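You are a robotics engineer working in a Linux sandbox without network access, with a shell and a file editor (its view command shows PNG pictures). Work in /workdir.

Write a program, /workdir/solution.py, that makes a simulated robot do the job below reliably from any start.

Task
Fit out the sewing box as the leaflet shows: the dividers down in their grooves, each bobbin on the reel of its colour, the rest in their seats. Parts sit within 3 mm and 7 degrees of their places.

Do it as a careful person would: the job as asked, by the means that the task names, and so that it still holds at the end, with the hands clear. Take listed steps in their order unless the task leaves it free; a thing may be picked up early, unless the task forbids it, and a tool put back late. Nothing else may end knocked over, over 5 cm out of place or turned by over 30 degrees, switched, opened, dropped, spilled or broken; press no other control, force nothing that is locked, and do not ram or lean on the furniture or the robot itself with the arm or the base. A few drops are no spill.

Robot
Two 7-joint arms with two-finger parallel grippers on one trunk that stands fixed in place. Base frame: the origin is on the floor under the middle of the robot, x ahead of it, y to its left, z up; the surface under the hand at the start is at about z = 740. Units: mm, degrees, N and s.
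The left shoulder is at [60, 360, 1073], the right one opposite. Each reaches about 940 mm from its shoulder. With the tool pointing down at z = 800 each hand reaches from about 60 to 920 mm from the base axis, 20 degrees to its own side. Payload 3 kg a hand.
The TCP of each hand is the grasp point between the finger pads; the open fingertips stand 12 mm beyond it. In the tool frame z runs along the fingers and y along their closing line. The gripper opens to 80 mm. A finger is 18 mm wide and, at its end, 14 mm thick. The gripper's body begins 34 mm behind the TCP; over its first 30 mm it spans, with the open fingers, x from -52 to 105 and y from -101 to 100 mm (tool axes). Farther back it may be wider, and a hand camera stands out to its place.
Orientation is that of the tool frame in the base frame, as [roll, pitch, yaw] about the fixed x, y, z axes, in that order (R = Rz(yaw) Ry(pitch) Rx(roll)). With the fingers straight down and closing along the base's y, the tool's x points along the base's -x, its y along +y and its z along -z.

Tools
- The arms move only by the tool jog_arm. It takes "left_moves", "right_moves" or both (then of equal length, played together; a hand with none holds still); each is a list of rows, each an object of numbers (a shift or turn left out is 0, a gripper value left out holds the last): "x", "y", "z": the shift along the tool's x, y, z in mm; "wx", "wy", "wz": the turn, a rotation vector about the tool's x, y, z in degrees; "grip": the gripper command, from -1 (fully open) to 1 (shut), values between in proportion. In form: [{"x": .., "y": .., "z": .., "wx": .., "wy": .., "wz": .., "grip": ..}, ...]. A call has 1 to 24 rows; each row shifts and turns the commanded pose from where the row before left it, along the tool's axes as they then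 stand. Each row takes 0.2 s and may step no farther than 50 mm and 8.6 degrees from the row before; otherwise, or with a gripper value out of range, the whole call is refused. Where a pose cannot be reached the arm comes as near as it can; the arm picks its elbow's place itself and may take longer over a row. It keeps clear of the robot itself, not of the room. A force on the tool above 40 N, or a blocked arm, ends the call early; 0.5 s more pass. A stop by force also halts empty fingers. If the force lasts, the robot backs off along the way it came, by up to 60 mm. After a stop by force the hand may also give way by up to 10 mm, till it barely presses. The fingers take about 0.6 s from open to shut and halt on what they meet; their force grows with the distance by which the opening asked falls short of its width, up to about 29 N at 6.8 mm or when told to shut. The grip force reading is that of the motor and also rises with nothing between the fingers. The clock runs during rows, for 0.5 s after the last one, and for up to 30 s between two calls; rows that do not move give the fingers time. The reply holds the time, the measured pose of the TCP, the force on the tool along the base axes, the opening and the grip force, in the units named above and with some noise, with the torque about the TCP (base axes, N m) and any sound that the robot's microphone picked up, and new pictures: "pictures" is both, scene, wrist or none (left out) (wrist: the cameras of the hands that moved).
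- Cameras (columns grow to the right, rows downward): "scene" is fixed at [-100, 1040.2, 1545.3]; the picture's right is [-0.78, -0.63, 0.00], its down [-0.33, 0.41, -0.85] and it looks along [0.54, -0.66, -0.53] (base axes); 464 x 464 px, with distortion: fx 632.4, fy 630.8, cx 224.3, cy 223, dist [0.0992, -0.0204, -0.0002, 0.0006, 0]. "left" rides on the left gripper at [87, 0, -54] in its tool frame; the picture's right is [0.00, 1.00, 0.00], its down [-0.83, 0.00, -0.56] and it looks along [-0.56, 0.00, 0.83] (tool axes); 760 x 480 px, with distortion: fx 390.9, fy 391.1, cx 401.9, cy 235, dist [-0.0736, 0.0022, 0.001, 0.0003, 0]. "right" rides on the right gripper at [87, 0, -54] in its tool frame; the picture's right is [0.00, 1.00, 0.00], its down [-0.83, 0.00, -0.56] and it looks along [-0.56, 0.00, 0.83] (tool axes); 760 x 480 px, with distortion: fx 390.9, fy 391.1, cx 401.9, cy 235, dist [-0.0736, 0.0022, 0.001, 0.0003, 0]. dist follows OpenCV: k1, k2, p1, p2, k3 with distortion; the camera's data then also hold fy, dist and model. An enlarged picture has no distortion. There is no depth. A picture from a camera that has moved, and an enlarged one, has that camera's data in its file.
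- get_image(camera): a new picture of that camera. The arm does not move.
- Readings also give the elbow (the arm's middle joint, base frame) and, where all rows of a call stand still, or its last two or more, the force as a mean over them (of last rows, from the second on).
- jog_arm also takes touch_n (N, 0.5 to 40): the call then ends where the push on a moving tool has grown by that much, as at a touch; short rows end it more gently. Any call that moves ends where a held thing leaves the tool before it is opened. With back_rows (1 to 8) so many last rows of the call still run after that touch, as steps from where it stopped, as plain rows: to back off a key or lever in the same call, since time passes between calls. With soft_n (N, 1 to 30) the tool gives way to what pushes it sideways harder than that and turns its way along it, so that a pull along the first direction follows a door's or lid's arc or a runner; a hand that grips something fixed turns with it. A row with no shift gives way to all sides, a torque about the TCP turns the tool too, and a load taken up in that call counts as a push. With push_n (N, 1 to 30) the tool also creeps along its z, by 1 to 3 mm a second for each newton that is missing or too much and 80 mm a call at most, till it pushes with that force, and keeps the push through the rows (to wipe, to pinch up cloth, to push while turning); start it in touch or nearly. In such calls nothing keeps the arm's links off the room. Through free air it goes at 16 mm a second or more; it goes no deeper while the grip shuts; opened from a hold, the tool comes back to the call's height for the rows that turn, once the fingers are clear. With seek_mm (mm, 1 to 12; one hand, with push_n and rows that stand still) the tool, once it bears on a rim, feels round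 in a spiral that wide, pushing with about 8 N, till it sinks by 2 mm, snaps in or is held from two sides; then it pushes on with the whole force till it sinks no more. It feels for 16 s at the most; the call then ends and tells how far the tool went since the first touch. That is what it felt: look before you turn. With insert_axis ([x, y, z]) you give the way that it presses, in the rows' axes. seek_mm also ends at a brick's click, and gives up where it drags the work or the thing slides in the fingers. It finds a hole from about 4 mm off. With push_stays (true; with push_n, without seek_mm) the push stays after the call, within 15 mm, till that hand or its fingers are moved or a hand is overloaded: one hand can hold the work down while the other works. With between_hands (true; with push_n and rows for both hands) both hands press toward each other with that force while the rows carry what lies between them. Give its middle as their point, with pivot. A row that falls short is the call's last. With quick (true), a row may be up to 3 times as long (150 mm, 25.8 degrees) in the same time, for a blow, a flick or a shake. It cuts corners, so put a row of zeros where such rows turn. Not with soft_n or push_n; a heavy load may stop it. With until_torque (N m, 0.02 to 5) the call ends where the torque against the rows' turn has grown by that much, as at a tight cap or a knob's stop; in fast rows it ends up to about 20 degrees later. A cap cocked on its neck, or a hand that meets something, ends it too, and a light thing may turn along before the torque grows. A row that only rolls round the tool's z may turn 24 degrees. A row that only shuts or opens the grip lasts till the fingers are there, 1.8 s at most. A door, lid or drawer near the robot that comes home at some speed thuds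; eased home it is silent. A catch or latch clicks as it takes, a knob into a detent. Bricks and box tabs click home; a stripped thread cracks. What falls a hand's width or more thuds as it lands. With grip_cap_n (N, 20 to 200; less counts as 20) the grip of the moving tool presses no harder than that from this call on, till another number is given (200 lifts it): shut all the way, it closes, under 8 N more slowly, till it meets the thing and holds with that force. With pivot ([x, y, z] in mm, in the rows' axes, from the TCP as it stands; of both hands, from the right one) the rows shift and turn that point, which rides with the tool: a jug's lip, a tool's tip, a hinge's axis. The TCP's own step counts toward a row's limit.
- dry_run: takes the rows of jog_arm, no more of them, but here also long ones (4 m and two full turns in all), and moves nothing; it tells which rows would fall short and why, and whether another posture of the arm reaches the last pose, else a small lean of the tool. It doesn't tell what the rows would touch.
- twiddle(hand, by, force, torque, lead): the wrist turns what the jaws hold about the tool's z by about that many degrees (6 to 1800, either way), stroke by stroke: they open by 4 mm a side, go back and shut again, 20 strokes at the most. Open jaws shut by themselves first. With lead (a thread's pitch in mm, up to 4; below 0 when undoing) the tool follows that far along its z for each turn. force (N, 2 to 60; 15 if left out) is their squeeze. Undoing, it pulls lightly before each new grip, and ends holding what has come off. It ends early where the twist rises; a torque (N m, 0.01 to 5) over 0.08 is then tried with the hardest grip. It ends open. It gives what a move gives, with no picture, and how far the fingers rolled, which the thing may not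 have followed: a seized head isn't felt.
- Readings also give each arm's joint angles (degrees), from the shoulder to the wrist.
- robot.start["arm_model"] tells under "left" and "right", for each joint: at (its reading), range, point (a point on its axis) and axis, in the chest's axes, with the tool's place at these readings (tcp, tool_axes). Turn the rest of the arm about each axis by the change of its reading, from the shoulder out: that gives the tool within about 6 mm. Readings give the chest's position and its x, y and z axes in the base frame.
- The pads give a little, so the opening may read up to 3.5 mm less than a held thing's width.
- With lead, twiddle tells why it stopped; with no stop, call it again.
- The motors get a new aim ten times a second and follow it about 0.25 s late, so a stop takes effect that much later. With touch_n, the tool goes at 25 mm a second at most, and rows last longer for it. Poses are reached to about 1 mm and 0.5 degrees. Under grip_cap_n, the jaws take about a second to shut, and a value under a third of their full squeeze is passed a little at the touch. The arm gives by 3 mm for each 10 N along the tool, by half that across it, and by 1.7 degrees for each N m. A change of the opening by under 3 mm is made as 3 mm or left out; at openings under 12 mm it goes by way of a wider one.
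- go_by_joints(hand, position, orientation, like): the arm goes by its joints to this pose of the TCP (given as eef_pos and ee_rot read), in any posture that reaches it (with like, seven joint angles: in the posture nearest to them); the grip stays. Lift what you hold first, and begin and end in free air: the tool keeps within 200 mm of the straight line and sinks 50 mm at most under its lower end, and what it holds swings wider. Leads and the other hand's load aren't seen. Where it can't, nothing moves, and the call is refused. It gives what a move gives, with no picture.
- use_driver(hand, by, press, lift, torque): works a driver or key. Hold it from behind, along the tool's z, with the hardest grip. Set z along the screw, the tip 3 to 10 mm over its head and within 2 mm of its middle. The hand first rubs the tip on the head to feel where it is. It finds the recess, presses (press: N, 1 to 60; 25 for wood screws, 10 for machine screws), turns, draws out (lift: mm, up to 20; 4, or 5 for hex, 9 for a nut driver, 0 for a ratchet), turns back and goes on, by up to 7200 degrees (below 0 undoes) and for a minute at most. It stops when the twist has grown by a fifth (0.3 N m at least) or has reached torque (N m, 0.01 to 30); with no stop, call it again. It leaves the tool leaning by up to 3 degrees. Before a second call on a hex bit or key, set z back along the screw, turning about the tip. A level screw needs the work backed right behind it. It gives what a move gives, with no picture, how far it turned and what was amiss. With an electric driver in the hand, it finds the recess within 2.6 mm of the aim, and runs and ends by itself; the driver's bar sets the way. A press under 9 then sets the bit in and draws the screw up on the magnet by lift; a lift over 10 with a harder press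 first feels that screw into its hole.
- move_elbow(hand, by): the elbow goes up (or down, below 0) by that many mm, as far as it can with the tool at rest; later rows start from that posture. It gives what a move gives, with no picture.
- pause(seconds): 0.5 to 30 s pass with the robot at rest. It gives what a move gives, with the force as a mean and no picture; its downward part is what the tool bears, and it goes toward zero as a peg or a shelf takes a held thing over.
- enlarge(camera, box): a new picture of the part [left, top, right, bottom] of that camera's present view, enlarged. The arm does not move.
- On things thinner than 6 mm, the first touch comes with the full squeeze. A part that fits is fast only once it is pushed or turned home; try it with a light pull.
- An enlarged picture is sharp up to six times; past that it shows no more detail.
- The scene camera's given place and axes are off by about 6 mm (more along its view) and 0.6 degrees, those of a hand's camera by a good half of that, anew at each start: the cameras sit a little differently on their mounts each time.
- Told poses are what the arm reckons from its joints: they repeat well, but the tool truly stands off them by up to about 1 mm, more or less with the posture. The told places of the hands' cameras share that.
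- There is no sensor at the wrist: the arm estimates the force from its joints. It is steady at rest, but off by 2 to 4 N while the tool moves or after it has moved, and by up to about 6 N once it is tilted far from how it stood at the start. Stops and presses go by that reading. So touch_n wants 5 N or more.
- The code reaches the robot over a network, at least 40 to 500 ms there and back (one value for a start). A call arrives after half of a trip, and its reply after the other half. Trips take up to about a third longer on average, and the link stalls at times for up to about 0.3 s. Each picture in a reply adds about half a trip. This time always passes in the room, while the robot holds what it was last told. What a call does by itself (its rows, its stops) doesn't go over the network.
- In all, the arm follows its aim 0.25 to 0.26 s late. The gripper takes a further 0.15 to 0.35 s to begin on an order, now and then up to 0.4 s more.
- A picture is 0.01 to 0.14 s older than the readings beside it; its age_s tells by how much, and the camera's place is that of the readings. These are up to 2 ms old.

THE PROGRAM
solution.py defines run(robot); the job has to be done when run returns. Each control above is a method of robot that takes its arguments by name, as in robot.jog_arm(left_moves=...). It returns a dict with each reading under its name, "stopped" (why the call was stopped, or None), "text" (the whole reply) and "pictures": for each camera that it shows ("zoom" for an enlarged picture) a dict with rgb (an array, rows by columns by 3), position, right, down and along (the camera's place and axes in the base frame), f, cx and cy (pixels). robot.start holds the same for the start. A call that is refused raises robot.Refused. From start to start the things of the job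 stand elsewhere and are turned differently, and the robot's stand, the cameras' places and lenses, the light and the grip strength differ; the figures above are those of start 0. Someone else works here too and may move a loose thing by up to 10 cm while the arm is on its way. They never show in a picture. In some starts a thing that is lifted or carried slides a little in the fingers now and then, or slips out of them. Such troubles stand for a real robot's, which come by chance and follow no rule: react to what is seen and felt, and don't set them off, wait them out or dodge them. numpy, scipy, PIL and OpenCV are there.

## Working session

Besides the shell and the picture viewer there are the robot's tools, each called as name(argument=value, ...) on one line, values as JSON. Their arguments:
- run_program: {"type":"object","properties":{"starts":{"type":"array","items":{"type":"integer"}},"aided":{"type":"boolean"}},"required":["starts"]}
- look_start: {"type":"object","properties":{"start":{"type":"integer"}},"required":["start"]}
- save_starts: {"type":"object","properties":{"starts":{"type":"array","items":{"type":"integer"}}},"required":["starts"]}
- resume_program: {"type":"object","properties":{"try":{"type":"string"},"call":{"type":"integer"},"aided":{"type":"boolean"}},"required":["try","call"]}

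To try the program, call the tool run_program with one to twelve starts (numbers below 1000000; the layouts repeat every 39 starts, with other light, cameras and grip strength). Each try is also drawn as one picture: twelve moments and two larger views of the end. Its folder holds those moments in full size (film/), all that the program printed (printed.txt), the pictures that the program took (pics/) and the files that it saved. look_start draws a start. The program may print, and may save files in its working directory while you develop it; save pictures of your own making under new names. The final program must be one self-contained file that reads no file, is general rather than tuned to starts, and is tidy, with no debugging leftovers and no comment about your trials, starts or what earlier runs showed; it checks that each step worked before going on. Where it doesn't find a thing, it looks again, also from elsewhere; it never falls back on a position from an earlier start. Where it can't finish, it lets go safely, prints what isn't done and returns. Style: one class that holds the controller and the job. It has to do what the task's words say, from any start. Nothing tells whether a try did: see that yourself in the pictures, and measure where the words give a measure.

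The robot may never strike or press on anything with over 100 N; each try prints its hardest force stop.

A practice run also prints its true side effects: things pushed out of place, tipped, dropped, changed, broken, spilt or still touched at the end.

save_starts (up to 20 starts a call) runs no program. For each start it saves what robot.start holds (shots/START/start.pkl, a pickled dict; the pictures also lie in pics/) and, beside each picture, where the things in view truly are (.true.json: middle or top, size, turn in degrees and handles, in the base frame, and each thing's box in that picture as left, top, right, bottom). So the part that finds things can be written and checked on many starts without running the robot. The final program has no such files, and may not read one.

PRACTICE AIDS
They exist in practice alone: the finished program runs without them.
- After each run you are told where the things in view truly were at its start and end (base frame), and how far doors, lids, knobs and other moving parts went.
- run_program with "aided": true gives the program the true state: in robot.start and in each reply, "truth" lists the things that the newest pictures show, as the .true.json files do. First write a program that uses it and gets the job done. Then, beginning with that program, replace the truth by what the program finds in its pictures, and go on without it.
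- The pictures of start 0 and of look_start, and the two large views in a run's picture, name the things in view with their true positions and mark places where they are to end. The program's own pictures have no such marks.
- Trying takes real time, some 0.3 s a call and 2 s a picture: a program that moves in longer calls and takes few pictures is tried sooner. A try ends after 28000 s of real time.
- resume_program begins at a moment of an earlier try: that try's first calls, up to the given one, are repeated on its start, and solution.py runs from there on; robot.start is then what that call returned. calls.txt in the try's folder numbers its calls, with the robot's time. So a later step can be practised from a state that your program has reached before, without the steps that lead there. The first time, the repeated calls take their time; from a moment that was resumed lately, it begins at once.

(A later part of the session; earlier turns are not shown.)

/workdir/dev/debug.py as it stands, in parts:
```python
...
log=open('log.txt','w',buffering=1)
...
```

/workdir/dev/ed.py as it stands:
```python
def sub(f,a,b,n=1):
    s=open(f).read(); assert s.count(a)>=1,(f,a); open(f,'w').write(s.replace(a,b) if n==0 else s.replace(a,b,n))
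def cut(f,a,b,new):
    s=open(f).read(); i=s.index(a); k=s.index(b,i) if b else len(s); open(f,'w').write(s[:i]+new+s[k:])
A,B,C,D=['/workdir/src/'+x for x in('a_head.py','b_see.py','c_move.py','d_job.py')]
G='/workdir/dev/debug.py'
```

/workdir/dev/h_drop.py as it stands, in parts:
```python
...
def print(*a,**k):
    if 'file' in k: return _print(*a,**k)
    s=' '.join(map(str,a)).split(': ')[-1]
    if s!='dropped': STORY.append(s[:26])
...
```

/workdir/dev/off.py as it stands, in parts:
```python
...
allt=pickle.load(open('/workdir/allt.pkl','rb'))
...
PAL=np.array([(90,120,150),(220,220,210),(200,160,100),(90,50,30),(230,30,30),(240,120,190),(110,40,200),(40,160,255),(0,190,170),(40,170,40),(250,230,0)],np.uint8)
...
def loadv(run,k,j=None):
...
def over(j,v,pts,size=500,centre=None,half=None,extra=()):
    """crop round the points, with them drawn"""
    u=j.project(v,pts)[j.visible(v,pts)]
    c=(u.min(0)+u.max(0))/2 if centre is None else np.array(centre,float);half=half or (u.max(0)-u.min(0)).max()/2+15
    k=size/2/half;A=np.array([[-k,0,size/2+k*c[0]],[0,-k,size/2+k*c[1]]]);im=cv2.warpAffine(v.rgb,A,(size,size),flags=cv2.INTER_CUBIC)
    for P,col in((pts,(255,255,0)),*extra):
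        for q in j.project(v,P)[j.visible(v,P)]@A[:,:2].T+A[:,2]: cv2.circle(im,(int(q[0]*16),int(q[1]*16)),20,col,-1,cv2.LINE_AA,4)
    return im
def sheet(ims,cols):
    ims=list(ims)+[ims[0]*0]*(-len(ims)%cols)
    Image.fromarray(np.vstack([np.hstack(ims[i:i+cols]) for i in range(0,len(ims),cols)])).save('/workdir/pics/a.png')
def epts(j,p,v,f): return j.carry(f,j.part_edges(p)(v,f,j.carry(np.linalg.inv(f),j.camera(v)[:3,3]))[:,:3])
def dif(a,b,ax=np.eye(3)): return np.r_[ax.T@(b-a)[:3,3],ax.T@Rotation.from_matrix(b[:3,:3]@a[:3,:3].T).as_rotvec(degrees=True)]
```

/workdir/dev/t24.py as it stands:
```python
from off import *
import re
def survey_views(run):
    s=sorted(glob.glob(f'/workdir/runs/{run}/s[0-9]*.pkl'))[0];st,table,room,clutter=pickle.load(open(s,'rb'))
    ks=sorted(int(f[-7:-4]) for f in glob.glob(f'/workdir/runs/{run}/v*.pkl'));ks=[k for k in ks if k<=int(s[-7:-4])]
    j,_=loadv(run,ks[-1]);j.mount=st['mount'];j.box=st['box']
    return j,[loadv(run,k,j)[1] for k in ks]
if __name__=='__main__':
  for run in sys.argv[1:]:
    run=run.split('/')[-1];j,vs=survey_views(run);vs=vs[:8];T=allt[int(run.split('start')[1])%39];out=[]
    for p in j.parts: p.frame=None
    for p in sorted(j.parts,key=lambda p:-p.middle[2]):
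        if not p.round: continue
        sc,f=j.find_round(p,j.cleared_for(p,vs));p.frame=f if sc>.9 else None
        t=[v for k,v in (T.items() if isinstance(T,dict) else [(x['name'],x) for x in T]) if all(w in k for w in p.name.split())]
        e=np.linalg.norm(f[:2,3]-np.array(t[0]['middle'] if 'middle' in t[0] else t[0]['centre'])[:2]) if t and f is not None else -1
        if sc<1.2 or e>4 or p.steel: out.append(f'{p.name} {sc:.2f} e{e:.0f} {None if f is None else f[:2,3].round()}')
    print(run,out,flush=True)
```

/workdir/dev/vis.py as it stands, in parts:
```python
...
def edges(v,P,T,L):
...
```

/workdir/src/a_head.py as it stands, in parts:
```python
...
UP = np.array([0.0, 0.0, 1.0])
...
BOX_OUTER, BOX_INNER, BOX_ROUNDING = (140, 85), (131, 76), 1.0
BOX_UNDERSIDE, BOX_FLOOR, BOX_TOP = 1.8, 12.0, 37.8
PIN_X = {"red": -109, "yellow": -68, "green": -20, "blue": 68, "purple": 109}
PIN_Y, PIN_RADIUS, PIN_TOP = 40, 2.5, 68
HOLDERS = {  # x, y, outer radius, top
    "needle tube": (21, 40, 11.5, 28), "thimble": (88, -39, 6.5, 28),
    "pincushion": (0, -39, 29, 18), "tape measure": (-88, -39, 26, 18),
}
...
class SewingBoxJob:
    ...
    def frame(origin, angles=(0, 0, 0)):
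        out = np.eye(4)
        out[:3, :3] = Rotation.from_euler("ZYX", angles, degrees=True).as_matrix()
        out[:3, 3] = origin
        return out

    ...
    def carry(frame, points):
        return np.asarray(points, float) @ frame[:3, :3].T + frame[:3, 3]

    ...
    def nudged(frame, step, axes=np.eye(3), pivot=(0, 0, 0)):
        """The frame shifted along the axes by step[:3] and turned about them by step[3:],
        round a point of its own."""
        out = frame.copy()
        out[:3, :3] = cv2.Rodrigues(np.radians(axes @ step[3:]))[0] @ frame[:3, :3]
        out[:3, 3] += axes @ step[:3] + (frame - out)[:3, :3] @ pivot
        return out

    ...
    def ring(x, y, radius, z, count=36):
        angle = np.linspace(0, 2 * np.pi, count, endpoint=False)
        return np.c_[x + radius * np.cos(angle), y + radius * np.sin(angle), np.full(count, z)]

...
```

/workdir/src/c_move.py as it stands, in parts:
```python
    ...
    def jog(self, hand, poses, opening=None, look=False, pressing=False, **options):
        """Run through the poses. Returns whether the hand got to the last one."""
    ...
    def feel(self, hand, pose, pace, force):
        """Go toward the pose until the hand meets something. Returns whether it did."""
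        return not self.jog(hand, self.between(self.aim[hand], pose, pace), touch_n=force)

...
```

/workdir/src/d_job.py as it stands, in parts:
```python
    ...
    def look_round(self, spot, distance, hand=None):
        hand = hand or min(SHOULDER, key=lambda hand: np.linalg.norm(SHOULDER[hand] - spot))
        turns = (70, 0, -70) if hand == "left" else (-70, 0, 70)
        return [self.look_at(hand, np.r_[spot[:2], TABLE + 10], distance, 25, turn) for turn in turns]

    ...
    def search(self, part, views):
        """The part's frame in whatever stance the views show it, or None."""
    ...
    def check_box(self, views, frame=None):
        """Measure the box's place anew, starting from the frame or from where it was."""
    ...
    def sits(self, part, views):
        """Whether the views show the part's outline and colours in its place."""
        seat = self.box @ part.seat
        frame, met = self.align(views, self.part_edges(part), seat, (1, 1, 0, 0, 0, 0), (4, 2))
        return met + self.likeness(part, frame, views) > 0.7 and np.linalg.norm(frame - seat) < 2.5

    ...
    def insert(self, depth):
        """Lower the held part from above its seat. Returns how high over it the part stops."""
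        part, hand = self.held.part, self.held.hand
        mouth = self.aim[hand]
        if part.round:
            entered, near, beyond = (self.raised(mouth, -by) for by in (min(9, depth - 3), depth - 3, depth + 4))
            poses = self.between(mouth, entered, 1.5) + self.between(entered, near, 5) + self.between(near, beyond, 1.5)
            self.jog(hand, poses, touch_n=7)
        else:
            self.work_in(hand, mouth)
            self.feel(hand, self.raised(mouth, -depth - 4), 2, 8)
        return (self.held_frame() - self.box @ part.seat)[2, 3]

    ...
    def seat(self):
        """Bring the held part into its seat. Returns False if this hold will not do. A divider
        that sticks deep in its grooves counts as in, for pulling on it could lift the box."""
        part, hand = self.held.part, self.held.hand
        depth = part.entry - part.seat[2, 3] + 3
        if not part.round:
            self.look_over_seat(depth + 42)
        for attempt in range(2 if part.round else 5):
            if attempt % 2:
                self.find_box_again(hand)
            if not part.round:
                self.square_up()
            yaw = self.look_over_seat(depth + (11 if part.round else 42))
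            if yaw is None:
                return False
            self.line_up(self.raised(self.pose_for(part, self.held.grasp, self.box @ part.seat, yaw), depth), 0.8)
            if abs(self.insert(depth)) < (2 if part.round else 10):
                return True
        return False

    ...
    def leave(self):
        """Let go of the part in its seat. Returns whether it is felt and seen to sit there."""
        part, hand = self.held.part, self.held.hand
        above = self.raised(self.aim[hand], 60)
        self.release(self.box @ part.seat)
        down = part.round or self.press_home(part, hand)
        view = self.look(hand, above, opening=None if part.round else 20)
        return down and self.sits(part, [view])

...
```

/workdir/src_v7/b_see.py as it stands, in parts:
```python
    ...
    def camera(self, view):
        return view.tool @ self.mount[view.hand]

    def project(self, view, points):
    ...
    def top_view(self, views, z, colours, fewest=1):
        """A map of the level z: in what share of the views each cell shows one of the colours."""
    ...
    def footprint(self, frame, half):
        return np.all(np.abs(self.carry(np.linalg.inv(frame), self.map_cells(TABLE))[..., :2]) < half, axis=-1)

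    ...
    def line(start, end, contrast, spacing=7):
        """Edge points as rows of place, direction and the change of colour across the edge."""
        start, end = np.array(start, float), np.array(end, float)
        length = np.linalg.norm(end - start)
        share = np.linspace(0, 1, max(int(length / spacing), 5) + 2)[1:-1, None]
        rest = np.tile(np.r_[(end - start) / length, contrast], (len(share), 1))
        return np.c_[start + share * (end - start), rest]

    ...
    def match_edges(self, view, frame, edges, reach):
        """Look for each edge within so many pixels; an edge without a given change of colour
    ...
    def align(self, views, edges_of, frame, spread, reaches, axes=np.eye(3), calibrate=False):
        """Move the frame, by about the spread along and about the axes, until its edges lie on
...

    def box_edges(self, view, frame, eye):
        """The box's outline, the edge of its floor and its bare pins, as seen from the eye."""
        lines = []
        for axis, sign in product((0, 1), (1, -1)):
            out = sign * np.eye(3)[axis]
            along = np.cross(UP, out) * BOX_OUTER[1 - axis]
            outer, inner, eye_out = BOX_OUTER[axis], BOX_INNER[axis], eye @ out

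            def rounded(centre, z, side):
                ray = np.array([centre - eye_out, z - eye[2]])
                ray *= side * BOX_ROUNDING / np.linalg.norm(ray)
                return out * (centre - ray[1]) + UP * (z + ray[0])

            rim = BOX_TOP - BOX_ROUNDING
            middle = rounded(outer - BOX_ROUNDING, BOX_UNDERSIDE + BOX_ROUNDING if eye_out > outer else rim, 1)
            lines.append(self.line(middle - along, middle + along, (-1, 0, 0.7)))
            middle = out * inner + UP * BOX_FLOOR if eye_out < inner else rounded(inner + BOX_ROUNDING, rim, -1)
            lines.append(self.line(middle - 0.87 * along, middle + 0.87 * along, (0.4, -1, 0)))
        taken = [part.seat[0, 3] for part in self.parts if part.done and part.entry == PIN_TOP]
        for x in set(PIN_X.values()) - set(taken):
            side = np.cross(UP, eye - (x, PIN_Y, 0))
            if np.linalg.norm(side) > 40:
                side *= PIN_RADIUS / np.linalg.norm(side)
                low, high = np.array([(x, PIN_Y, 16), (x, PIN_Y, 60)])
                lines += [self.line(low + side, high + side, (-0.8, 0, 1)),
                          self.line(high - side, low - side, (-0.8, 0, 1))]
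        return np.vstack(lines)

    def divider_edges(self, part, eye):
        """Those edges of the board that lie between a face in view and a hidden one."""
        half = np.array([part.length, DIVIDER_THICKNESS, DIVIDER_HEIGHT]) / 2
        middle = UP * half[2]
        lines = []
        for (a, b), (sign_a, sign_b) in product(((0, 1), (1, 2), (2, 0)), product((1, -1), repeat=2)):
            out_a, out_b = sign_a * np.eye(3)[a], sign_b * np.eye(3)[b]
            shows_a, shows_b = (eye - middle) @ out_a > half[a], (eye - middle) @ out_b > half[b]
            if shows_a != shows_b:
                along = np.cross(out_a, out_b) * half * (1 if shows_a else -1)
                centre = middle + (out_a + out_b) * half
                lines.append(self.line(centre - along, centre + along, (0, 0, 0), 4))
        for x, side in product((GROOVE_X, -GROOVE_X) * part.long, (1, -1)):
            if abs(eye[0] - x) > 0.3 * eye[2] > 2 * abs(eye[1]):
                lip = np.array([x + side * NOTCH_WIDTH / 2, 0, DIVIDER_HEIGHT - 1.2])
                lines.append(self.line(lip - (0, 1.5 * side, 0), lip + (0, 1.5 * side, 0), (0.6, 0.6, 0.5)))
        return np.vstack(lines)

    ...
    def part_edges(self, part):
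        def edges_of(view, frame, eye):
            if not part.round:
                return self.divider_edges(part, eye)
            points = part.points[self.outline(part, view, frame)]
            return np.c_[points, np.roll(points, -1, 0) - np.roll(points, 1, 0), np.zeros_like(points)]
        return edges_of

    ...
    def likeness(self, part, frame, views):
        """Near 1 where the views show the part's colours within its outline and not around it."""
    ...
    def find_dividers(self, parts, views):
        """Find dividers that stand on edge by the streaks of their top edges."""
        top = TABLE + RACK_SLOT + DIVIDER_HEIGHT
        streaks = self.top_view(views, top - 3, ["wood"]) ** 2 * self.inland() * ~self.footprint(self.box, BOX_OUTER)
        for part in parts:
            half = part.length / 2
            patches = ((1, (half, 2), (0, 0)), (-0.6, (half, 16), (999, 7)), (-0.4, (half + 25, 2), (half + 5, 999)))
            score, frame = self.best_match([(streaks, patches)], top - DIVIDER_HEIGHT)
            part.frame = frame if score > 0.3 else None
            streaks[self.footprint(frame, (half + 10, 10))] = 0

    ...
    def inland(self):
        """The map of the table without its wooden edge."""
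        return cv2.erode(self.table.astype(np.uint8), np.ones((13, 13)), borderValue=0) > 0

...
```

View /workdir/pics/a.png

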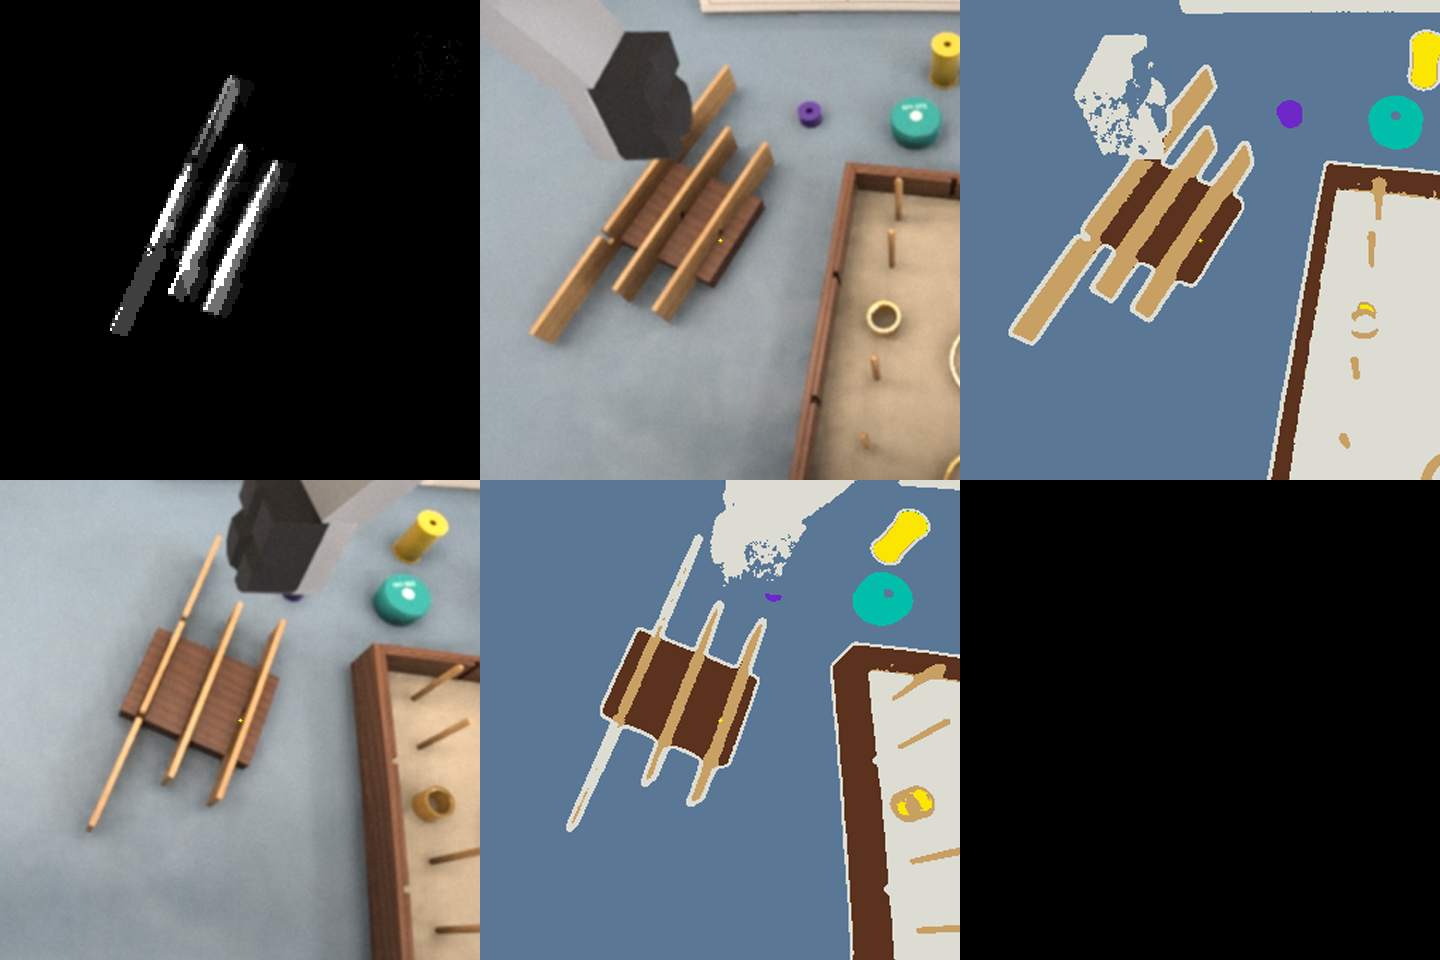

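```bash
cd /workdir && python3 - <<'E'
import glob,re,collections,numpy as np
S=collections.defaultdict(list);P=collections.defaultdict(list)
for f in glob.glob('runs/03[4-7]_*/log.txt'):
    run=f.split('/')[1];part=None
    for l in open(f):
        if l.startswith('====='): part=l.split()[-2] if 'long' not in l else 'long'
        m=re.match(r'\s+sits (.*) (True|False) (\d) (\w+) \| (\S+) (\S+) (\S+)',l)
        if m and m[4]!='find_again':
            k=m[1].split()[-1] if 'long' not in m[1] else 'long'
            S[k,m[4]].append((float(m[5])+float(m[6]),float(m[5]),float(m[6]),float(m[7]),run[4:].replace('start','')+m[1][0]))
        m=re.match(r'\s+align pinpoint \[.*\] (\S+)',l)
        if m: P[part].append((float(m[1]),run[9:]))
for k in sorted(S):
    a=sorted(S[k]);print(k,len(a),'med',round(a[len(a)//2][0],2),[x[1:] for x in a[:4]])
for k in P:
    a=sorted(P[k]);print(k,len(a),a[len(a)//2][0],a[:6])
E
```

```text
('bobbin', 'inspect') 70 med 1.2 [(0.64, 0.37, 1.08, '496y'), (0.58, 0.47, 0.82, '456b'), (0.6, 0.45, 0.92, '296r'), (0.6, 0.46, 1.29, '30r')]
('bobbin', 'leave') 91 med 1.05 [(0.27, 0.35, 0.43, '496r'), (0.33, 0.32, 0.81, '456r'), (0.55, 0.27, 1.19, '122b'), (0.5, 0.37, 0.56, '456p')]
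('divider', 'inspect') 28 med 1.53 [(0.57, 0.74, 0.8, '543s'), (0.58, 0.76, 0.87, '496s'), (0.69, 0.66, 0.73, '30f'), (0.67, 0.72, 1.57, '336f')]
('divider', 'leave') 40 med 1.3 [(0.55, 0.55, 0.91, '456f'), (0.63, 0.51, 0.19, '256s'), (0.67, 0.5, 0.5, '256f'), (0.7, 0.47, 0.6, '30s')]
('long', 'inspect') 15 med 1.65 [(0.25, 0.02, 0.38, '496l'), (0.28, 0.02, 0.29, '496l'), (0.72, 0.86, 0.73, '416l'), (0.81, 0.77, 0.96, '122l')]
('long', 'leave') 20 med 1.64 [(0.79, 0.45, 0.86, '496l'), (1.0, 0.5, 1.05, '29l'), (0.73, 0.78, 0.52, '30l'), (0.75, 0.78, 0.74, '256l')]
('measure', 'inspect') 14 med 1.4 [(0.42, 0.71, 1.03, '376t'), (0.42, 0.73, 0.61, '416t'), (0.52, 0.75, 0.94, '122t'), (0.49, 0.81, 1.08, '256t')]
('measure', 'leave') 17 med 1.41 [(0.53, 0.72, 0.29, '336t'), (0.48, 0.78, 0.5, '543t'), (0.52, 0.78, 0.41, '496t'), (0.62, 0.7, 0.04, '30t')]
('pincushion', 'inspect') 14 med 1.16 [(0.63, 0.44, 0.66, '496p'), (0.62, 0.47, 1.04, '543p'), (0.7, 0.43, 1.28, '583p'), (0.73, 0.4, 1.73, '336p')]
('pincushion', 'leave') 17 med 0.99 [(0.45, 0.44, 0.5, '8p'), (0.47, 0.44, 0.56, '168p'), (0.45, 0.46, 0.7, '30p'), (0.47, 0.47, 0.6, '416p')]
('reel', 'inspect') 70 med 1.39 [(0.63, 0.37, 0.16, '376b'), (0.65, 0.42, 0.2, '416b'), (0.71, 0.4, 1.31, '122b'), (0.65, 0.46, 1.0, '543b')]
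('reel', 'leave') 99 med 1.59 [(0.7, 0.5, 0.18, '19b'), (0.78, 0.45, 0.37, '336b'), (0.73, 0.53, 0.43, '543b'), (0.72, 0.55, 0.29, '216b')]
('thimble', 'inspect') 16 med 0.92 [(0.69, -0.08, 0.85, '496t'), (0.74, -0.07, 0.33, '496t'), (0.67, 0.0, 0.69, '216t'), (0.78, 0.0, 1.05, '376t')]
('thimble', 'leave') 17 med 1.0 [(0.83, -0.01, 0.56, '496t'), (0.85, 0.0, 0.12, '456t'), (0.97, 0.0, 0.81, '376t'), (0.98, 0.0, 0.75, '30t')]
('tube', 'inspect') 14 med 1.05 [(0.64, 0.24, 0.72, '168n'), (0.61, 0.28, 1.14, '8n'), (0.65, 0.27, 0.42, '456n'), (0.66, 0.31, 0.59, '216n')]
('tube', 'leave') 17 med 1.2 [(0.6, 0.45, 0.91, '30n'), (0.7, 0.38, 0.64, '456n'), (0.67, 0.43, 1.02, '30n'), (0.73, 0.38, 0.76, '168n')]
long 25 0.97 [(0.61, '496'), (0.84, '456'), (0.9, '256'), (0.94, '256'), (0.94, '336'), (0.96, '543')]
divider 55 0.99 [(0.37, '30'), (0.67, '456'), (0.68, '30'), (0.72, '496'), (0.79, '496'), (0.86, '496')]
reel 118 0.95 [(0.0, '583'), (0.17, '19'), (0.58, '32'), (0.75, '296'), (0.77, '19'), (0.82, '19')]
bobbin 103 0.97 [(0.8, '122'), (0.87, '168'), (0.88, '30'), (0.88, '33'), (0.88, '583'), (0.88, '8')]
thimble 22 1.0 [(0.93, '496'), (0.95, '496'), (1.0, '122'), (1.0, '168'), (1.0, '168'), (1.0, '19')]
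tube 22 0.9 [(0.77, '336'), (0.82, '376'), (0.83, '168'), (0.83, '496'), (0.85, '30'), (0.87, '296')]
pincushion 22 0.67 [(0.12, '416'), (0.5, '30'), (0.57, '30'), (0.58, '19'), (0.62, '376'), (0.63, '122')]
measure 21 0.77 [(0.48, '30'), (0.52, '30'), (0.62, '19'), (0.67, '416'), (0.68, '256'), (0.7, '8')]
```

```bash
cd /workdir/dev && cat > t41.py <<'E'
from off import *
ims=[]
for a in sys.argv[1:]:
    run,k,name=a.split(':');j,v=loadv(run,int(k));p=j.P[name];s=j.box@p.seat
    f,met=j.align([v],j.part_edges(p),s,(1,1,0,0,0,0),(4,2));print(a,round(met,2),round(j.likeness(p,f,[v]),2))
    e=epts(j,p,v,f);ims+=[over(j,v,e,280),over(j,SimpleNamespace(**{**vars(v),'rgb':PAL[v.labels]}),e,280)]
sheet(ims,6)
E
python3 t41.py "037_start496:336:red bobbin" "037_start456:137:red bobbin" 037_start496:572:thimble 037_start496:573:thimble 037_start216:369:thimble 037_start216:367:thimble
```

```text
037_start496:336:red bobbin 0.27 0.35
037_start456:137:red bobbin 0.33 0.32
037_start496:572:thimble 0.35 -0.2
037_start496:573:thimble 1.0 -0.0
037_start216:369:thimble 0.78 0.0
037_start216:367:thimble 0.6 0.0
```

View /workdir/pics/a.png

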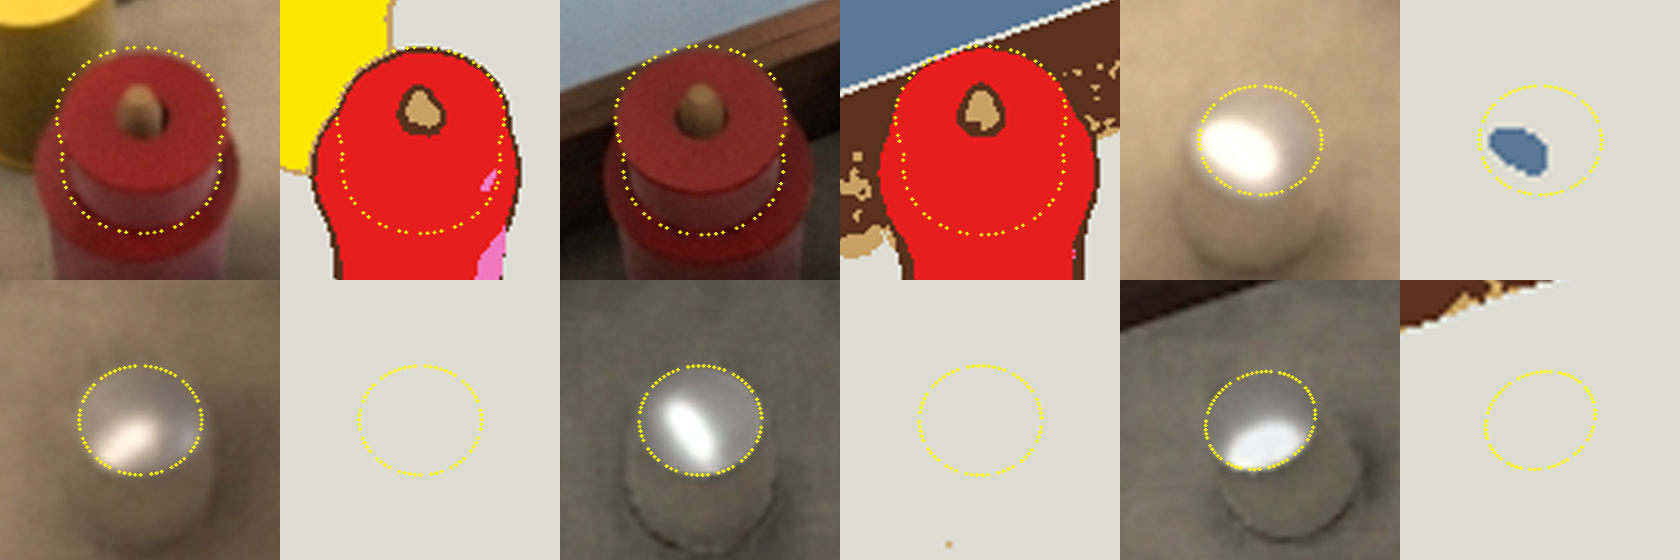

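```bash
cd /workdir && cat > dev/ins.py <<'E'
import glob,re,sys
for f in sorted(glob.glob(f'/workdir/runs/{sys.argv[1]}*/log.txt')):
    run=f.split('/')[3];L=open(f).read().split('\n');part=None
    for i,l in enumerate(L):
        if l.startswith('====='): part=' '.join(l.split()[1:-1])
        if re.match(r'#\d+',l): n=l.split()[0];hand=l.split()[2];last=l
        if re.match(r' +true \[',l): tr=l.strip()[5:]
        if re.match(r' +fit ',l): fit=l.strip()[4:]
        if 'align check_box' in l: bx=l.split('check_box')[1]
        if 'take ' in l: tr='-';pitch=re.findall(r'[-\d.]+',l.split('[')[1])[4]
        m=re.match(r' +insert (\S+) from (\[.*?\]) to (\[.*?\])',l)
        if m and 'divider' not in part and abs(float(m[1]))>2:
            sq=lambda s:re.sub(r'\s+',' ',s)
            print(run[4:],n,hand,part,m[1],'pitch',pitch,'true',sq(tr),'fit',sq(fit),'box',sq(bx),'to',' '.join(m[3][1:].split()[:2]),re.search(r'F\[.*?\]',last)[0])
E
python3 dev/ins.py 03[5-7]
```

```text
start30 #402 r pincushion 5.3 pitch -0. true - fit [ 0.1 0.03 -0.88 0.02 0.03 -0. ] box  [-0.44 -1.91 0. 0. 0. -0.06] 0.38 to -0.31 -0.06 F[-0.2, -0.3, -0.5]
start168 #230 l thimble 2.5 pitch -0. true - fit [ 0.49 0.35 -0.18 0.01 -0.22 0. ] box  [-0.41 0.39 0. 0. 0. -0.02] 0.77 to -0.44 -0.81 F[-3.5, -3.0, 2.4]
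start168 #236 l thimble 2.8 pitch -0. true - fit [ 0.28 -0.04 -0.37 0.02 -0.31 -0. ] box  [-0.24 0.02 0. 0. 0. -0.03] 0.77 to 0.27 -0.58 F[-3.1, 0.2, 1.1]
start168 #271 r pincushion 2.4 pitch -0. true - fit [ 0.73 0.21 0.22 -0.05 -0.07 0. ] box  [ 0.18 -0.76 0. 0. 0. 0.18] 0.41 to -0.37 0.05 F[-0.3, 0.8, 1.4]
start256 #97 r yellow reel 3.9 pitch -0. true [-0.6 -0.29 -0.3 ] 0 fit [-0.28 0.15 0.25 -0.15 -0.09 0. ] box  [0.39 0.16 0. 0. 0. 0.07] 0.74 to 0.08 0.27 F[-1.0, -3.2, -0.9]
start256 #104 r yellow reel 60.3 pitch -0. true [-1.54 -0.01 3.74] 2 fit [ 1.66 -0.06 -0.06 0.01 -0.04 -0. ] box  [0.2 0.02 0. 0. 0. 0.02] 0.77 to -0.27 0.37 F[0.4, -1.2, -0.7]
start256 #207 r red bobbin 15.9 pitch 10. true [-0.31 0.15 0.1 ] 0 fit [ 0.41 -0.05 0.11 -0. -0.04 -0. ] box  [ 0.33 -2.98 0. 0. 0. 0. ] 0.68 to -0.87 0.9 F[-3.0, -1.7, -2.6]
start256 #214 r red bobbin 17.3 pitch 10. true [-1.92 -0.11 1.81] 0 fit [ 0.45 -0.01 1.17 0. 0.15 0. ] box  [ 0.71 -3.14 0. 0. 0. 0.03] 0.7 to -0.06 0.36 F[-0.7, -1.7, 0.4]
start256 #229 l red bobbin 15.2 pitch -0. true [-0.98 -0.06 -0.64] 0 fit [-0.35 0.06 0.4 -0.01 0.14 0. ] box  [-1.28 -1.4 0. 0. 0. 0.06] 0.26 to 0.85 0.39 F[-0.8, -0.5, 0.4]
start296 #309 l tape measure 5.1 pitch -0. true [-1.3 0.57 4.77] 3 fit [ 0. 0. 0. 0. -0. -0.] box  [-0.16 -0.75 0. 0. 0. -0.02] 0.62 to -0.28 0.1 F[-1.1, 0.6, 0.2]
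start296 #315 l tape measure 5.0 pitch -0. true [-1.16 0.23 5.08] 0 fit [-0.25 -0.06 -0.07 0.02 -0.05 -0. ] box  [ 0.02 -0.61 0. 0. 0. -0.03] 0.6 to 0.15 0.29 F[-2.1, 0.0, -0.1]
start336 #104 r yellow reel 2.6 pitch -0. true [ 0.47 -0.43 -0.2 ] 0 fit [-0.09 0.03 -0.13 -0.07 -0.01 -0. ] box  [0.63 1.63 0. 0. 0. 0.01] 0.62 to 0.19 0.28 F[1.5, -1.0, 1.6]
start336 #222 l needle tube 15.4 pitch -0. true [-0.95 0.88 -0. ] 0 fit [-0.56 0.21 0.45 -0.14 -0.34 -0. ] box  [-0.49 0.73 0. 0. 0. 0.46] 0.52 to 0.36 0.61 F[0.3, -1.3, 0.3]
start416 #252 l pincushion 5.2 pitch -0. true - fit [ 0.34 -0.06 -1.27 0.01 -0.02 -0. ] box  [-0.59 -0.28 0. 0. 0. -0.06] 0.58 to -0.12 0.27 F[-1.3, -0.9, -0.2]
start496 #436 r thimble 5.2 pitch -0. true - fit [-0. 0. -0. 0. 0. -0.] box  [ 0.86 -0.51 0. 0. 0. -0.28] 0.66 to 0.44 0.53 F[-0.2, 0.2, -0.3]
start496 #442 r thimble 5.1 pitch -0. true - fit [ 0. 0. 0. -0. 0. -0.] box  [ 0.28 -0.78 0. 0. 0. -0.07] 0.6 to 0.48 0.02 F[-0.7, 1.6, 1.2]
start543 #203 r needle tube 16.3 pitch -0. true [-1.07 -0.48 -0.11] 0 fit [-0.5 -0.3 0.2 0.12 -0.27 -0. ] box  [-1.26 -0.03 0. 0. 0. 0.25] 0.61 to 0.14 -0.17 F[-0.4, 0.5, 0.6]
start543 #209 r needle tube 15.7 pitch -0. true [-0.17 -0.07 -0.21] 0 fit [ 0.18 0.03 -0.04 0.02 -0.01 0. ] box  [-0.95 -0.04 0. 0. 0. -0.16] 0.58 to -0.27 0.08 F[-1.1, 0.9, 1.8]
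```

```bash
cd /workdir/dev && cat > t42.py <<'E'
from off import *
ims=[]
for a in sys.argv[1:]:
    run,k=a.split(':');k=int(k)
    while not glob.glob(f'/workdir/runs/{run}/v{k:03d}.pkl'): k-=1
    j,v=loadv(run,k);b=j.box.copy();j.check_box([v]);print(k,dif(b,j.box,b[:3,:3]))
    def E(f):
        e=j.box_edges(v,f,j.carry(np.linalg.inv(f),j.camera(v)[:3,3]));return j.carry(f,e[:,:3])
    im=over(j,v,E(b),760,centre=(380,240),half=380,extra=[(E(j.box),(255,0,0))]);ims.append(im[140:620])
sheet(ims,2)
E
python3 t42.py 037_start256:206 037_start543:202 037_start336:103 037_start168:270
```

```text
205 [2.98 0.31 0.   0.   0.   0.  ]
201 [-1.26  0.08  0.    0.    0.    0.25]
102 [-1.62  0.65  0.    0.    0.    0.01]
268 [-0.23  0.74  0.    0.    0.    0.18]
```

View /workdir/pics/a.png

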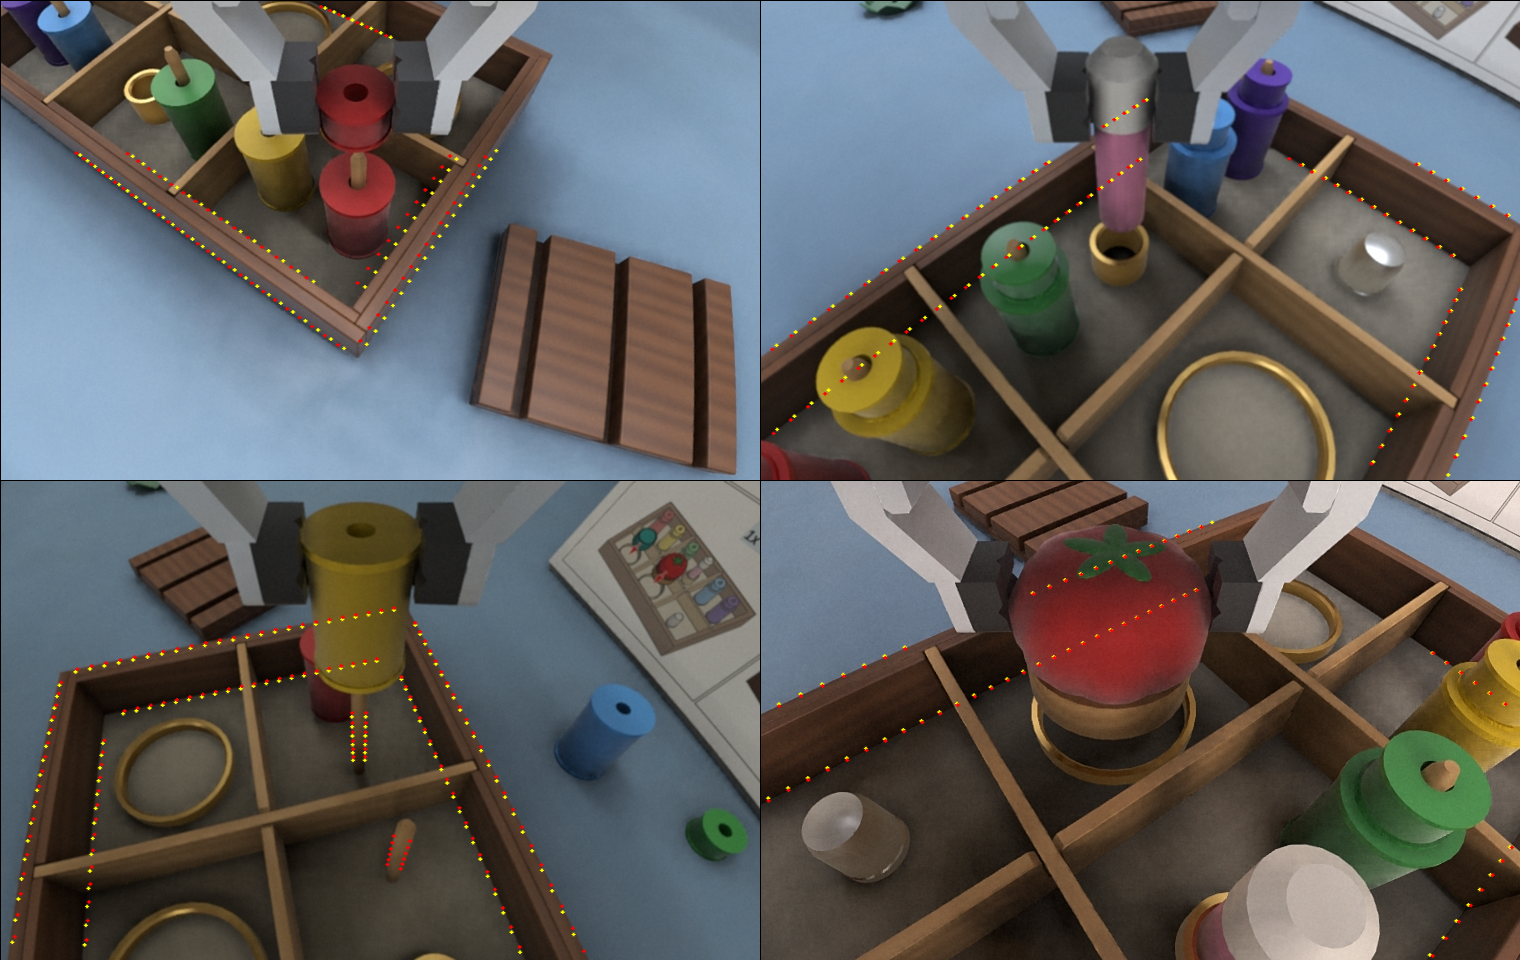

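```bash
cd /workdir/dev && cat > t43.py <<'E'
from off import *
j,v=loadv('037_start256',205);b=j.box.copy();print(j.carry(np.linalg.inv(b),j.camera(v)[:3,3]))
E=lambda f:j.box_edges(v,f,j.carry(np.linalg.inv(f),j.camera(v)[:3,3]))
for r in (8,4,2):
    pts,px,nm,hit=j.match_edges(v,b,E(b),r);d=np.sum((px-j.project(v,j.carry(b,pts)))*nm,1)
    for key in sorted({(round(p[0]) if p[0]<-130 and abs(p[1])<90 and (abs(pts[:,0]-p[0])<.01).sum()>3 else 0,round(p[2])) for p in pts}):
        if key[0]: m=(np.round(pts[:,0])==key[0])&(np.round(pts[:,2])==key[1]);print(r,key,d[m].round(1)[::2],hit[m].mean())
P=j.carry(b,E(b)[:,:3]);sheet([over(j,v,P,500,centre=(330,230),half=80)],1)
E
python3 t43.py
```

```text
[-153.69  103.93  168.91]
8 (-140, 3) [-7.6 -7.  -6.5 -6.4 -6.4 -6.4 -6.2 -6.2 -5.9 -6.3] 1.0
8 (-131, 37) [0. 0. 0. 0. 0. 0.] 0.0
4 (-140, 3) [1.4 0.2 1.1 0.9 1.  1.2 1.  1.  1.1 0.9] 1.0
4 (-131, 37) [0. 0. 0. 0. 0. 0.] 0.0
2 (-140, 3) [1.4 0.2 1.1 0.9 1.  1.2 1.  1.  1.1 0.9] 1.0
2 (-131, 37) [0. 0. 0. 0. 0. 0.] 0.0
```

View /workdir/pics/a.png

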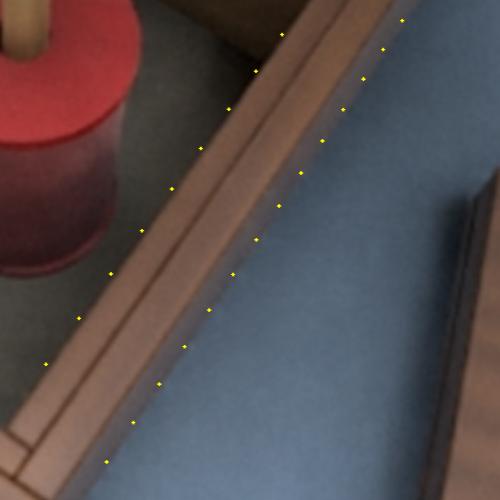

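```bash
cd /workdir && cp src/b_see.py dev/b_old.py && PYTHONPATH=dev python3 - <<'E'
from ed import *
cut(B,"    def box_edges(self","    def divider_edges",'''    def box_edges(self, view, frame, eye):
        """The box's outline, the edge of its floor and what shows of its pins and holders, as seen
        from the eye. A wall that is seen at a glancing angle mirrors the table."""
        lines = []
        for axis, sign in product((0, 1), (1, -1)):
            out = sign * np.eye(3)[axis]
            along = np.cross(UP, out) * BOX_OUTER[1 - axis]
            outer, inner, eye_out = BOX_OUTER[axis], BOX_INNER[axis], eye @ out

            def rounded(centre, z, side):
                ray = np.array([centre - eye_out, z - eye[2]])
                ray *= side * BOX_ROUNDING / np.linalg.norm(ray)
                return out * (centre - ray[1]) + UP * (z + ray[0])

            rim = BOX_TOP - BOX_ROUNDING
            middle = rounded(outer - BOX_ROUNDING, BOX_UNDERSIDE + BOX_ROUNDING if eye_out > outer + 0.15 * eye[2] else rim, 1)
            lines.append(self.line(middle - along, middle + along, (-1, 0, 0.7)))
            middle = out * inner + UP * BOX_FLOOR if eye_out < inner else rounded(inner + BOX_ROUNDING, rim, -1)
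            lines.append(self.line(middle - 0.87 * along, middle + 0.87 * along, np.multiply((0.4, -1, 0), eye_out < inner)))
        done = {part.name for part in self.parts if part.done}
        for colour, x in PIN_X.items():
            side = np.cross(UP, eye - (x, PIN_Y, 0))
            if np.linalg.norm(side) > 40 and colour + " bobbin" not in done:
                side *= PIN_RADIUS / np.linalg.norm(side)
                low, high = np.array([(x, PIN_Y, 53 if colour + " reel" in done else 16), (x, PIN_Y, 63)])
                contrast = np.multiply((-0.8, 0, 1), colour + " reel" not in done)
                lines += [self.line(low + side, high + side, contrast), self.line(high - side, low - side, contrast)]
        for name in HOLDERS.keys() - done:
            x, y, radius, top = HOLDERS[name]
            out = self.ring(0, 0, 1, 0, 10 + int(radius))
            points = (x, y, 0) + radius * out + np.where(out @ (eye - (x, y, 0)) > radius, BOX_FLOOR, top)[:, None] * UP
            lines.append(np.c_[points, np.cross(UP, out), np.tile((-0.8, 0, 1), (len(out), 1))])
        return np.vstack(lines)

''')
E
cd dev; cat > t44.py <<'E'
from off import *
import re,textwrap
s=open('b_old.py').read();N={};exec(textwrap.dedent(s[s.index('    def box_edges'):s.index('    def divider_edges')]),S,N);old=N['box_edges']
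out=[];rng=np.random.default_rng(0)
for d in sorted(glob.glob('/workdir/runs/037*'))[:int(sys.argv[1])]:
    run=d.split('/')[-1];L=open(d+'/log.txt').read()
    for m in re.finditer(r'#(\d+) [^\n]*\n(?: +(?:true|SLID|align check_held)[^\n]*\n)* +fit ',L):
        j,v=loadv(run,int(m[1]));p=j.held.part;b=j.box.copy();r=[]
        def local(view,f,eye):
            e=j.box_edges(view,f,eye);e=e[(abs(e[:,0])<125)&(abs(e[:,1])<72)];return e
        def fit(E,f0,sp=(1,1,0,0,0,.3)):
            f,met=j.align([v],E,f0,sp,(8,4,2));return np.r_[b[:3,:2].T@((f-b)@p.seat)[:3,3],met]
        st=j.nudged(b,np.r_[rng.normal(0,1.2,2),0,0,0,0])
        out.append((run[9:],int(m[1]),p.name,[fit(E,f0) for E in(lambda *a:old(j,*a),j.box_edges,local) for f0 in(b,st)]))
pickle.dump(out,open('t44.pkl','wb'))
A=np.array([o[3] for o in out]);n=lambda a,b:np.linalg.norm(A[:,a,:2]-A[:,b,:2],axis=1);q=lambda x:np.percentile(x,(50,90,97,100))
print(len(A),'restart old/new/local',q(n(0,1)),q(n(2,3)),q(n(4,5)),'\nold-new',q(n(0,2)),'new-local',q(n(2,4)),'old-local',q(n(0,4)),'\nmet',*[np.percentile(A[:,k,2],(0,10,50)) for k in(0,2,4)])
for i in np.argsort(-np.maximum(n(0,2),n(2,4)))[:14]: print(*out[i][:3],A[i,0],A[i,2],A[i,4])
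E
time python3 t44.py 12
```

```text
268 restart old/new/local [0.02 0.17 1.8  5.12] [0.01 0.05 0.19 5.08] [0.04 0.21 1.21 5.32] 
old-new [0.09 0.36 0.68 3.45] new-local [0.13 0.32 0.66 1.96] old-local [0.19 0.57 1.02 3.79] 
met [0.26 0.55 0.72] [0.16 0.55 0.68] [0.2  0.42 0.66]
256 205 red bobbin [2.98 0.31 0.68] [-0.47  0.11  0.71] [-0.79  0.68  0.59]
256 212 red bobbin [3.12 0.63 0.7 ] [-0.23  0.48  0.78] [-0.52  0.96  0.59]
376 124 purple reel [ 0.22 -0.15  0.92] [ 0.26 -0.19  0.81] [-1.65 -0.59  0.51]
256 227 red bobbin [ 1.36 -1.39  0.26] [ 0.49 -0.71  0.16] [-0.6  -0.41  0.2 ]
336 102 yellow reel [-1.63  0.63  0.62] [-1.46  0.34  0.52] [-0.64 -0.1   0.67]
336 177 green bobbin [ 2.28 -0.87  0.47] [ 1.43 -0.5   0.5 ] [ 1.48 -0.25  0.67]
416 250 pincushion [ 0.04 -0.65  0.58] [ 0.95 -0.66  0.52] [ 0.97 -0.5   0.41]
122 129 purple reel [-1.1  -0.33  0.76] [-1.14 -0.33  0.63] [-1.82 -0.91  0.42]
336 220 needle tube [-1.06 -0.31  0.52] [-0.84 -0.17  0.43] [ 0.05 -0.19  0.71]
496 423 purple bobbin [-1.08  0.78  0.53] [-0.46  0.17  0.46] [-0.36  0.07  0.54]
583 189 blue bobbin [-1.41 -1.09  0.68] [-1.22 -0.96  0.57] [-0.71 -0.35  0.72]
416 256 pincushion [ 0.16 -0.49  0.58] [ 0.94 -0.49  0.6 ] [ 0.92 -0.3   0.55]
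256 256 green bobbin [-0.76 -1.05  0.48] [-1.35 -0.68  0.39] [-1.38 -0.43  0.67]
336 81 red reel [-0.95 -0.25  0.64] [-1.06 -0.19  0.65] [-0.48 -0.57  0.52]
real	0m29.300s
user	0m28.318s
sys	0m1.116s
```

```bash
cd /workdir && PYTHONPATH=dev python3 - <<'E'
from ed import *
sub(B,'''        """Find dividers that stand on edge by the streaks of their top edges."""''','''        """Find dividers that stand on edge by the streaks of their top edges. So thin a streak
        blends with the table and may look pale."""''')
sub(B,'''self.top_view(views, top - 3, ["wood"]) ** 2 * self.inland() * ~self.footprint(self.box, BOX_OUTER)''','''self.top_view(views, top - 3, ["wood", "pale"]) ** 2 * self.inland() * ~self.footprint(self.box, np.add(BOX_OUTER, 10))''')
sub(D,"return met + self.likeness(part, frame, views) > 0.7 and","return met + self.likeness(part, frame, views) > (0.45 if part.steel else 0.7) and")
sub(D,"        return down and self.sits(part, [view])","        return down and (self.sits(part, [view]) or self.sits(part, self.look_round(part.frame[:3, 3], 290, hand)))")
sub(D,'''            self.jog(hand, poses, touch_n=7)
''','''            if not self.jog(hand, poses, touch_n=7) and beyond[2] + 5.5 < self.aim[hand][2] < entered[2] + 1:
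                self.feel(hand, beyond, 1.5, 10)
''')
sub(D,'''        """Bring the held part into its seat. Returns False if this hold will not do. A divider
        that sticks deep in its grooves counts as in, for pulling on it could lift the box."""''','''        """Bring the held part into its seat. Returns False if this hold will not do. A part that
        is well on its way in counts as in, for pulling it out again could lift the box."""''')
sub(D,"< (2 if part.round else 10):","< (0.4 * (depth - 3)):")
sub(D,"< (0.4 * (depth - 3)):","< 0.4 * (depth - 3):")
E
cd dev; cat > t45.py <<'E'
from t24 import *
worst=[]
for d in sorted(glob.glob('/workdir/runs/03[3-7]*')+glob.glob('/workdir/runs/028*')):
    run=d.split('/')[-1];j,vs=survey_views(run);T=allt[int(run.split('start')[1])%39]
    T=[(x['name'],x) for x in T] if not isinstance(T,dict) else T.items()
    sc=[];bm=j.best_match
    def f(*a): r=bm(*a);sc.append(round(r[0],2));return r
    j.best_match=f;j.find_dividers(j.parts[:3],vs[:8]);e=[];lk=[]
    for p in j.parts[:3]:
        e.append(round(min(np.linalg.norm(p.frame[:2,3]-np.array(t.get('middle',t.get('centre')))[:2]) for k,t in T if p.name[-12:] in k)))
    print(run[4:],*sc,e,end=' | ')
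E
time python3 t45.py
```

```text
start13 0.94 0.93 0.93 [3, 1, 2] | start14 0.92 0.95 0.93 [3, 2, 2] | start3 0.93 0.87 0.86 [2, 0, 1] | start34 0.87 0.93 0.92 [2, 2, 1] | start35 0.96 0.96 0.92 [3, 1, 2] | start38 0.92 0.92 0.91 [2, 1, 2] | start5 0.92 0.95 0.95 [0, 219, 2] | start8 0.95 0.96 0.95 [1, 1, 3] | start23 0.92 0.96 0.95 [3, 2, 0] | start24 0.95 0.96 0.94 [1, 1, 1] | start25 0.93 0.89 0.89 [3, 2, 1] | start26 0.93 0.96 0.95 [1, 1, 1] | start27 0.91 0.87 0.87 [0, 2, 2] | start28 0.91 0.91 0.88 [1, 2, 2] | start8 0.95 0.96 0.95 [1, 1, 3] | start19 0.94 0.94 0.93 [2, 1, 3] | start29 0.92 0.93 0.9 [1, 4, 3] | start30 0.9 0.92 0.91 [452, 317, 0] | start31 0.93 0.95 0.94 [4, 2, 1] | start32 0.94 0.95 0.88 [3, 4, 1] | start33 0.94 0.95 0.92 [1, 1, 4] | start30 0.89 0.93 0.95 [2, 334, 436] | start122 0.93 0.95 0.94 [3, 0, 0] | start168 0.94 0.93 0.91 [4, 4, 1] | start216 0.94 0.95 0.93 [0, 1, 1] | start256 0.95 0.94 0.93 [3, 2, 3] | start296 0.93 0.96 0.95 [4, 3, 3] | start336 0.94 0.95 0.94 [1, 4, 1] | start376 0.92 0.9 0.9 [1, 2, 4] | start416 0.92 0.94 0.92 [2, 3, 6] | start456 0.94 0.91 0.9 [3, 1, 1] | start496 0.91 0.91 0.89 [1, 2, 2] | start543 0.94 0.94 0.93 [3, 3, 2] | start583 0.94 0.95 0.93 [0, 337, 4] | 
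real	1m43.833s
user	1m43.276s
sys	0m0.615s
```

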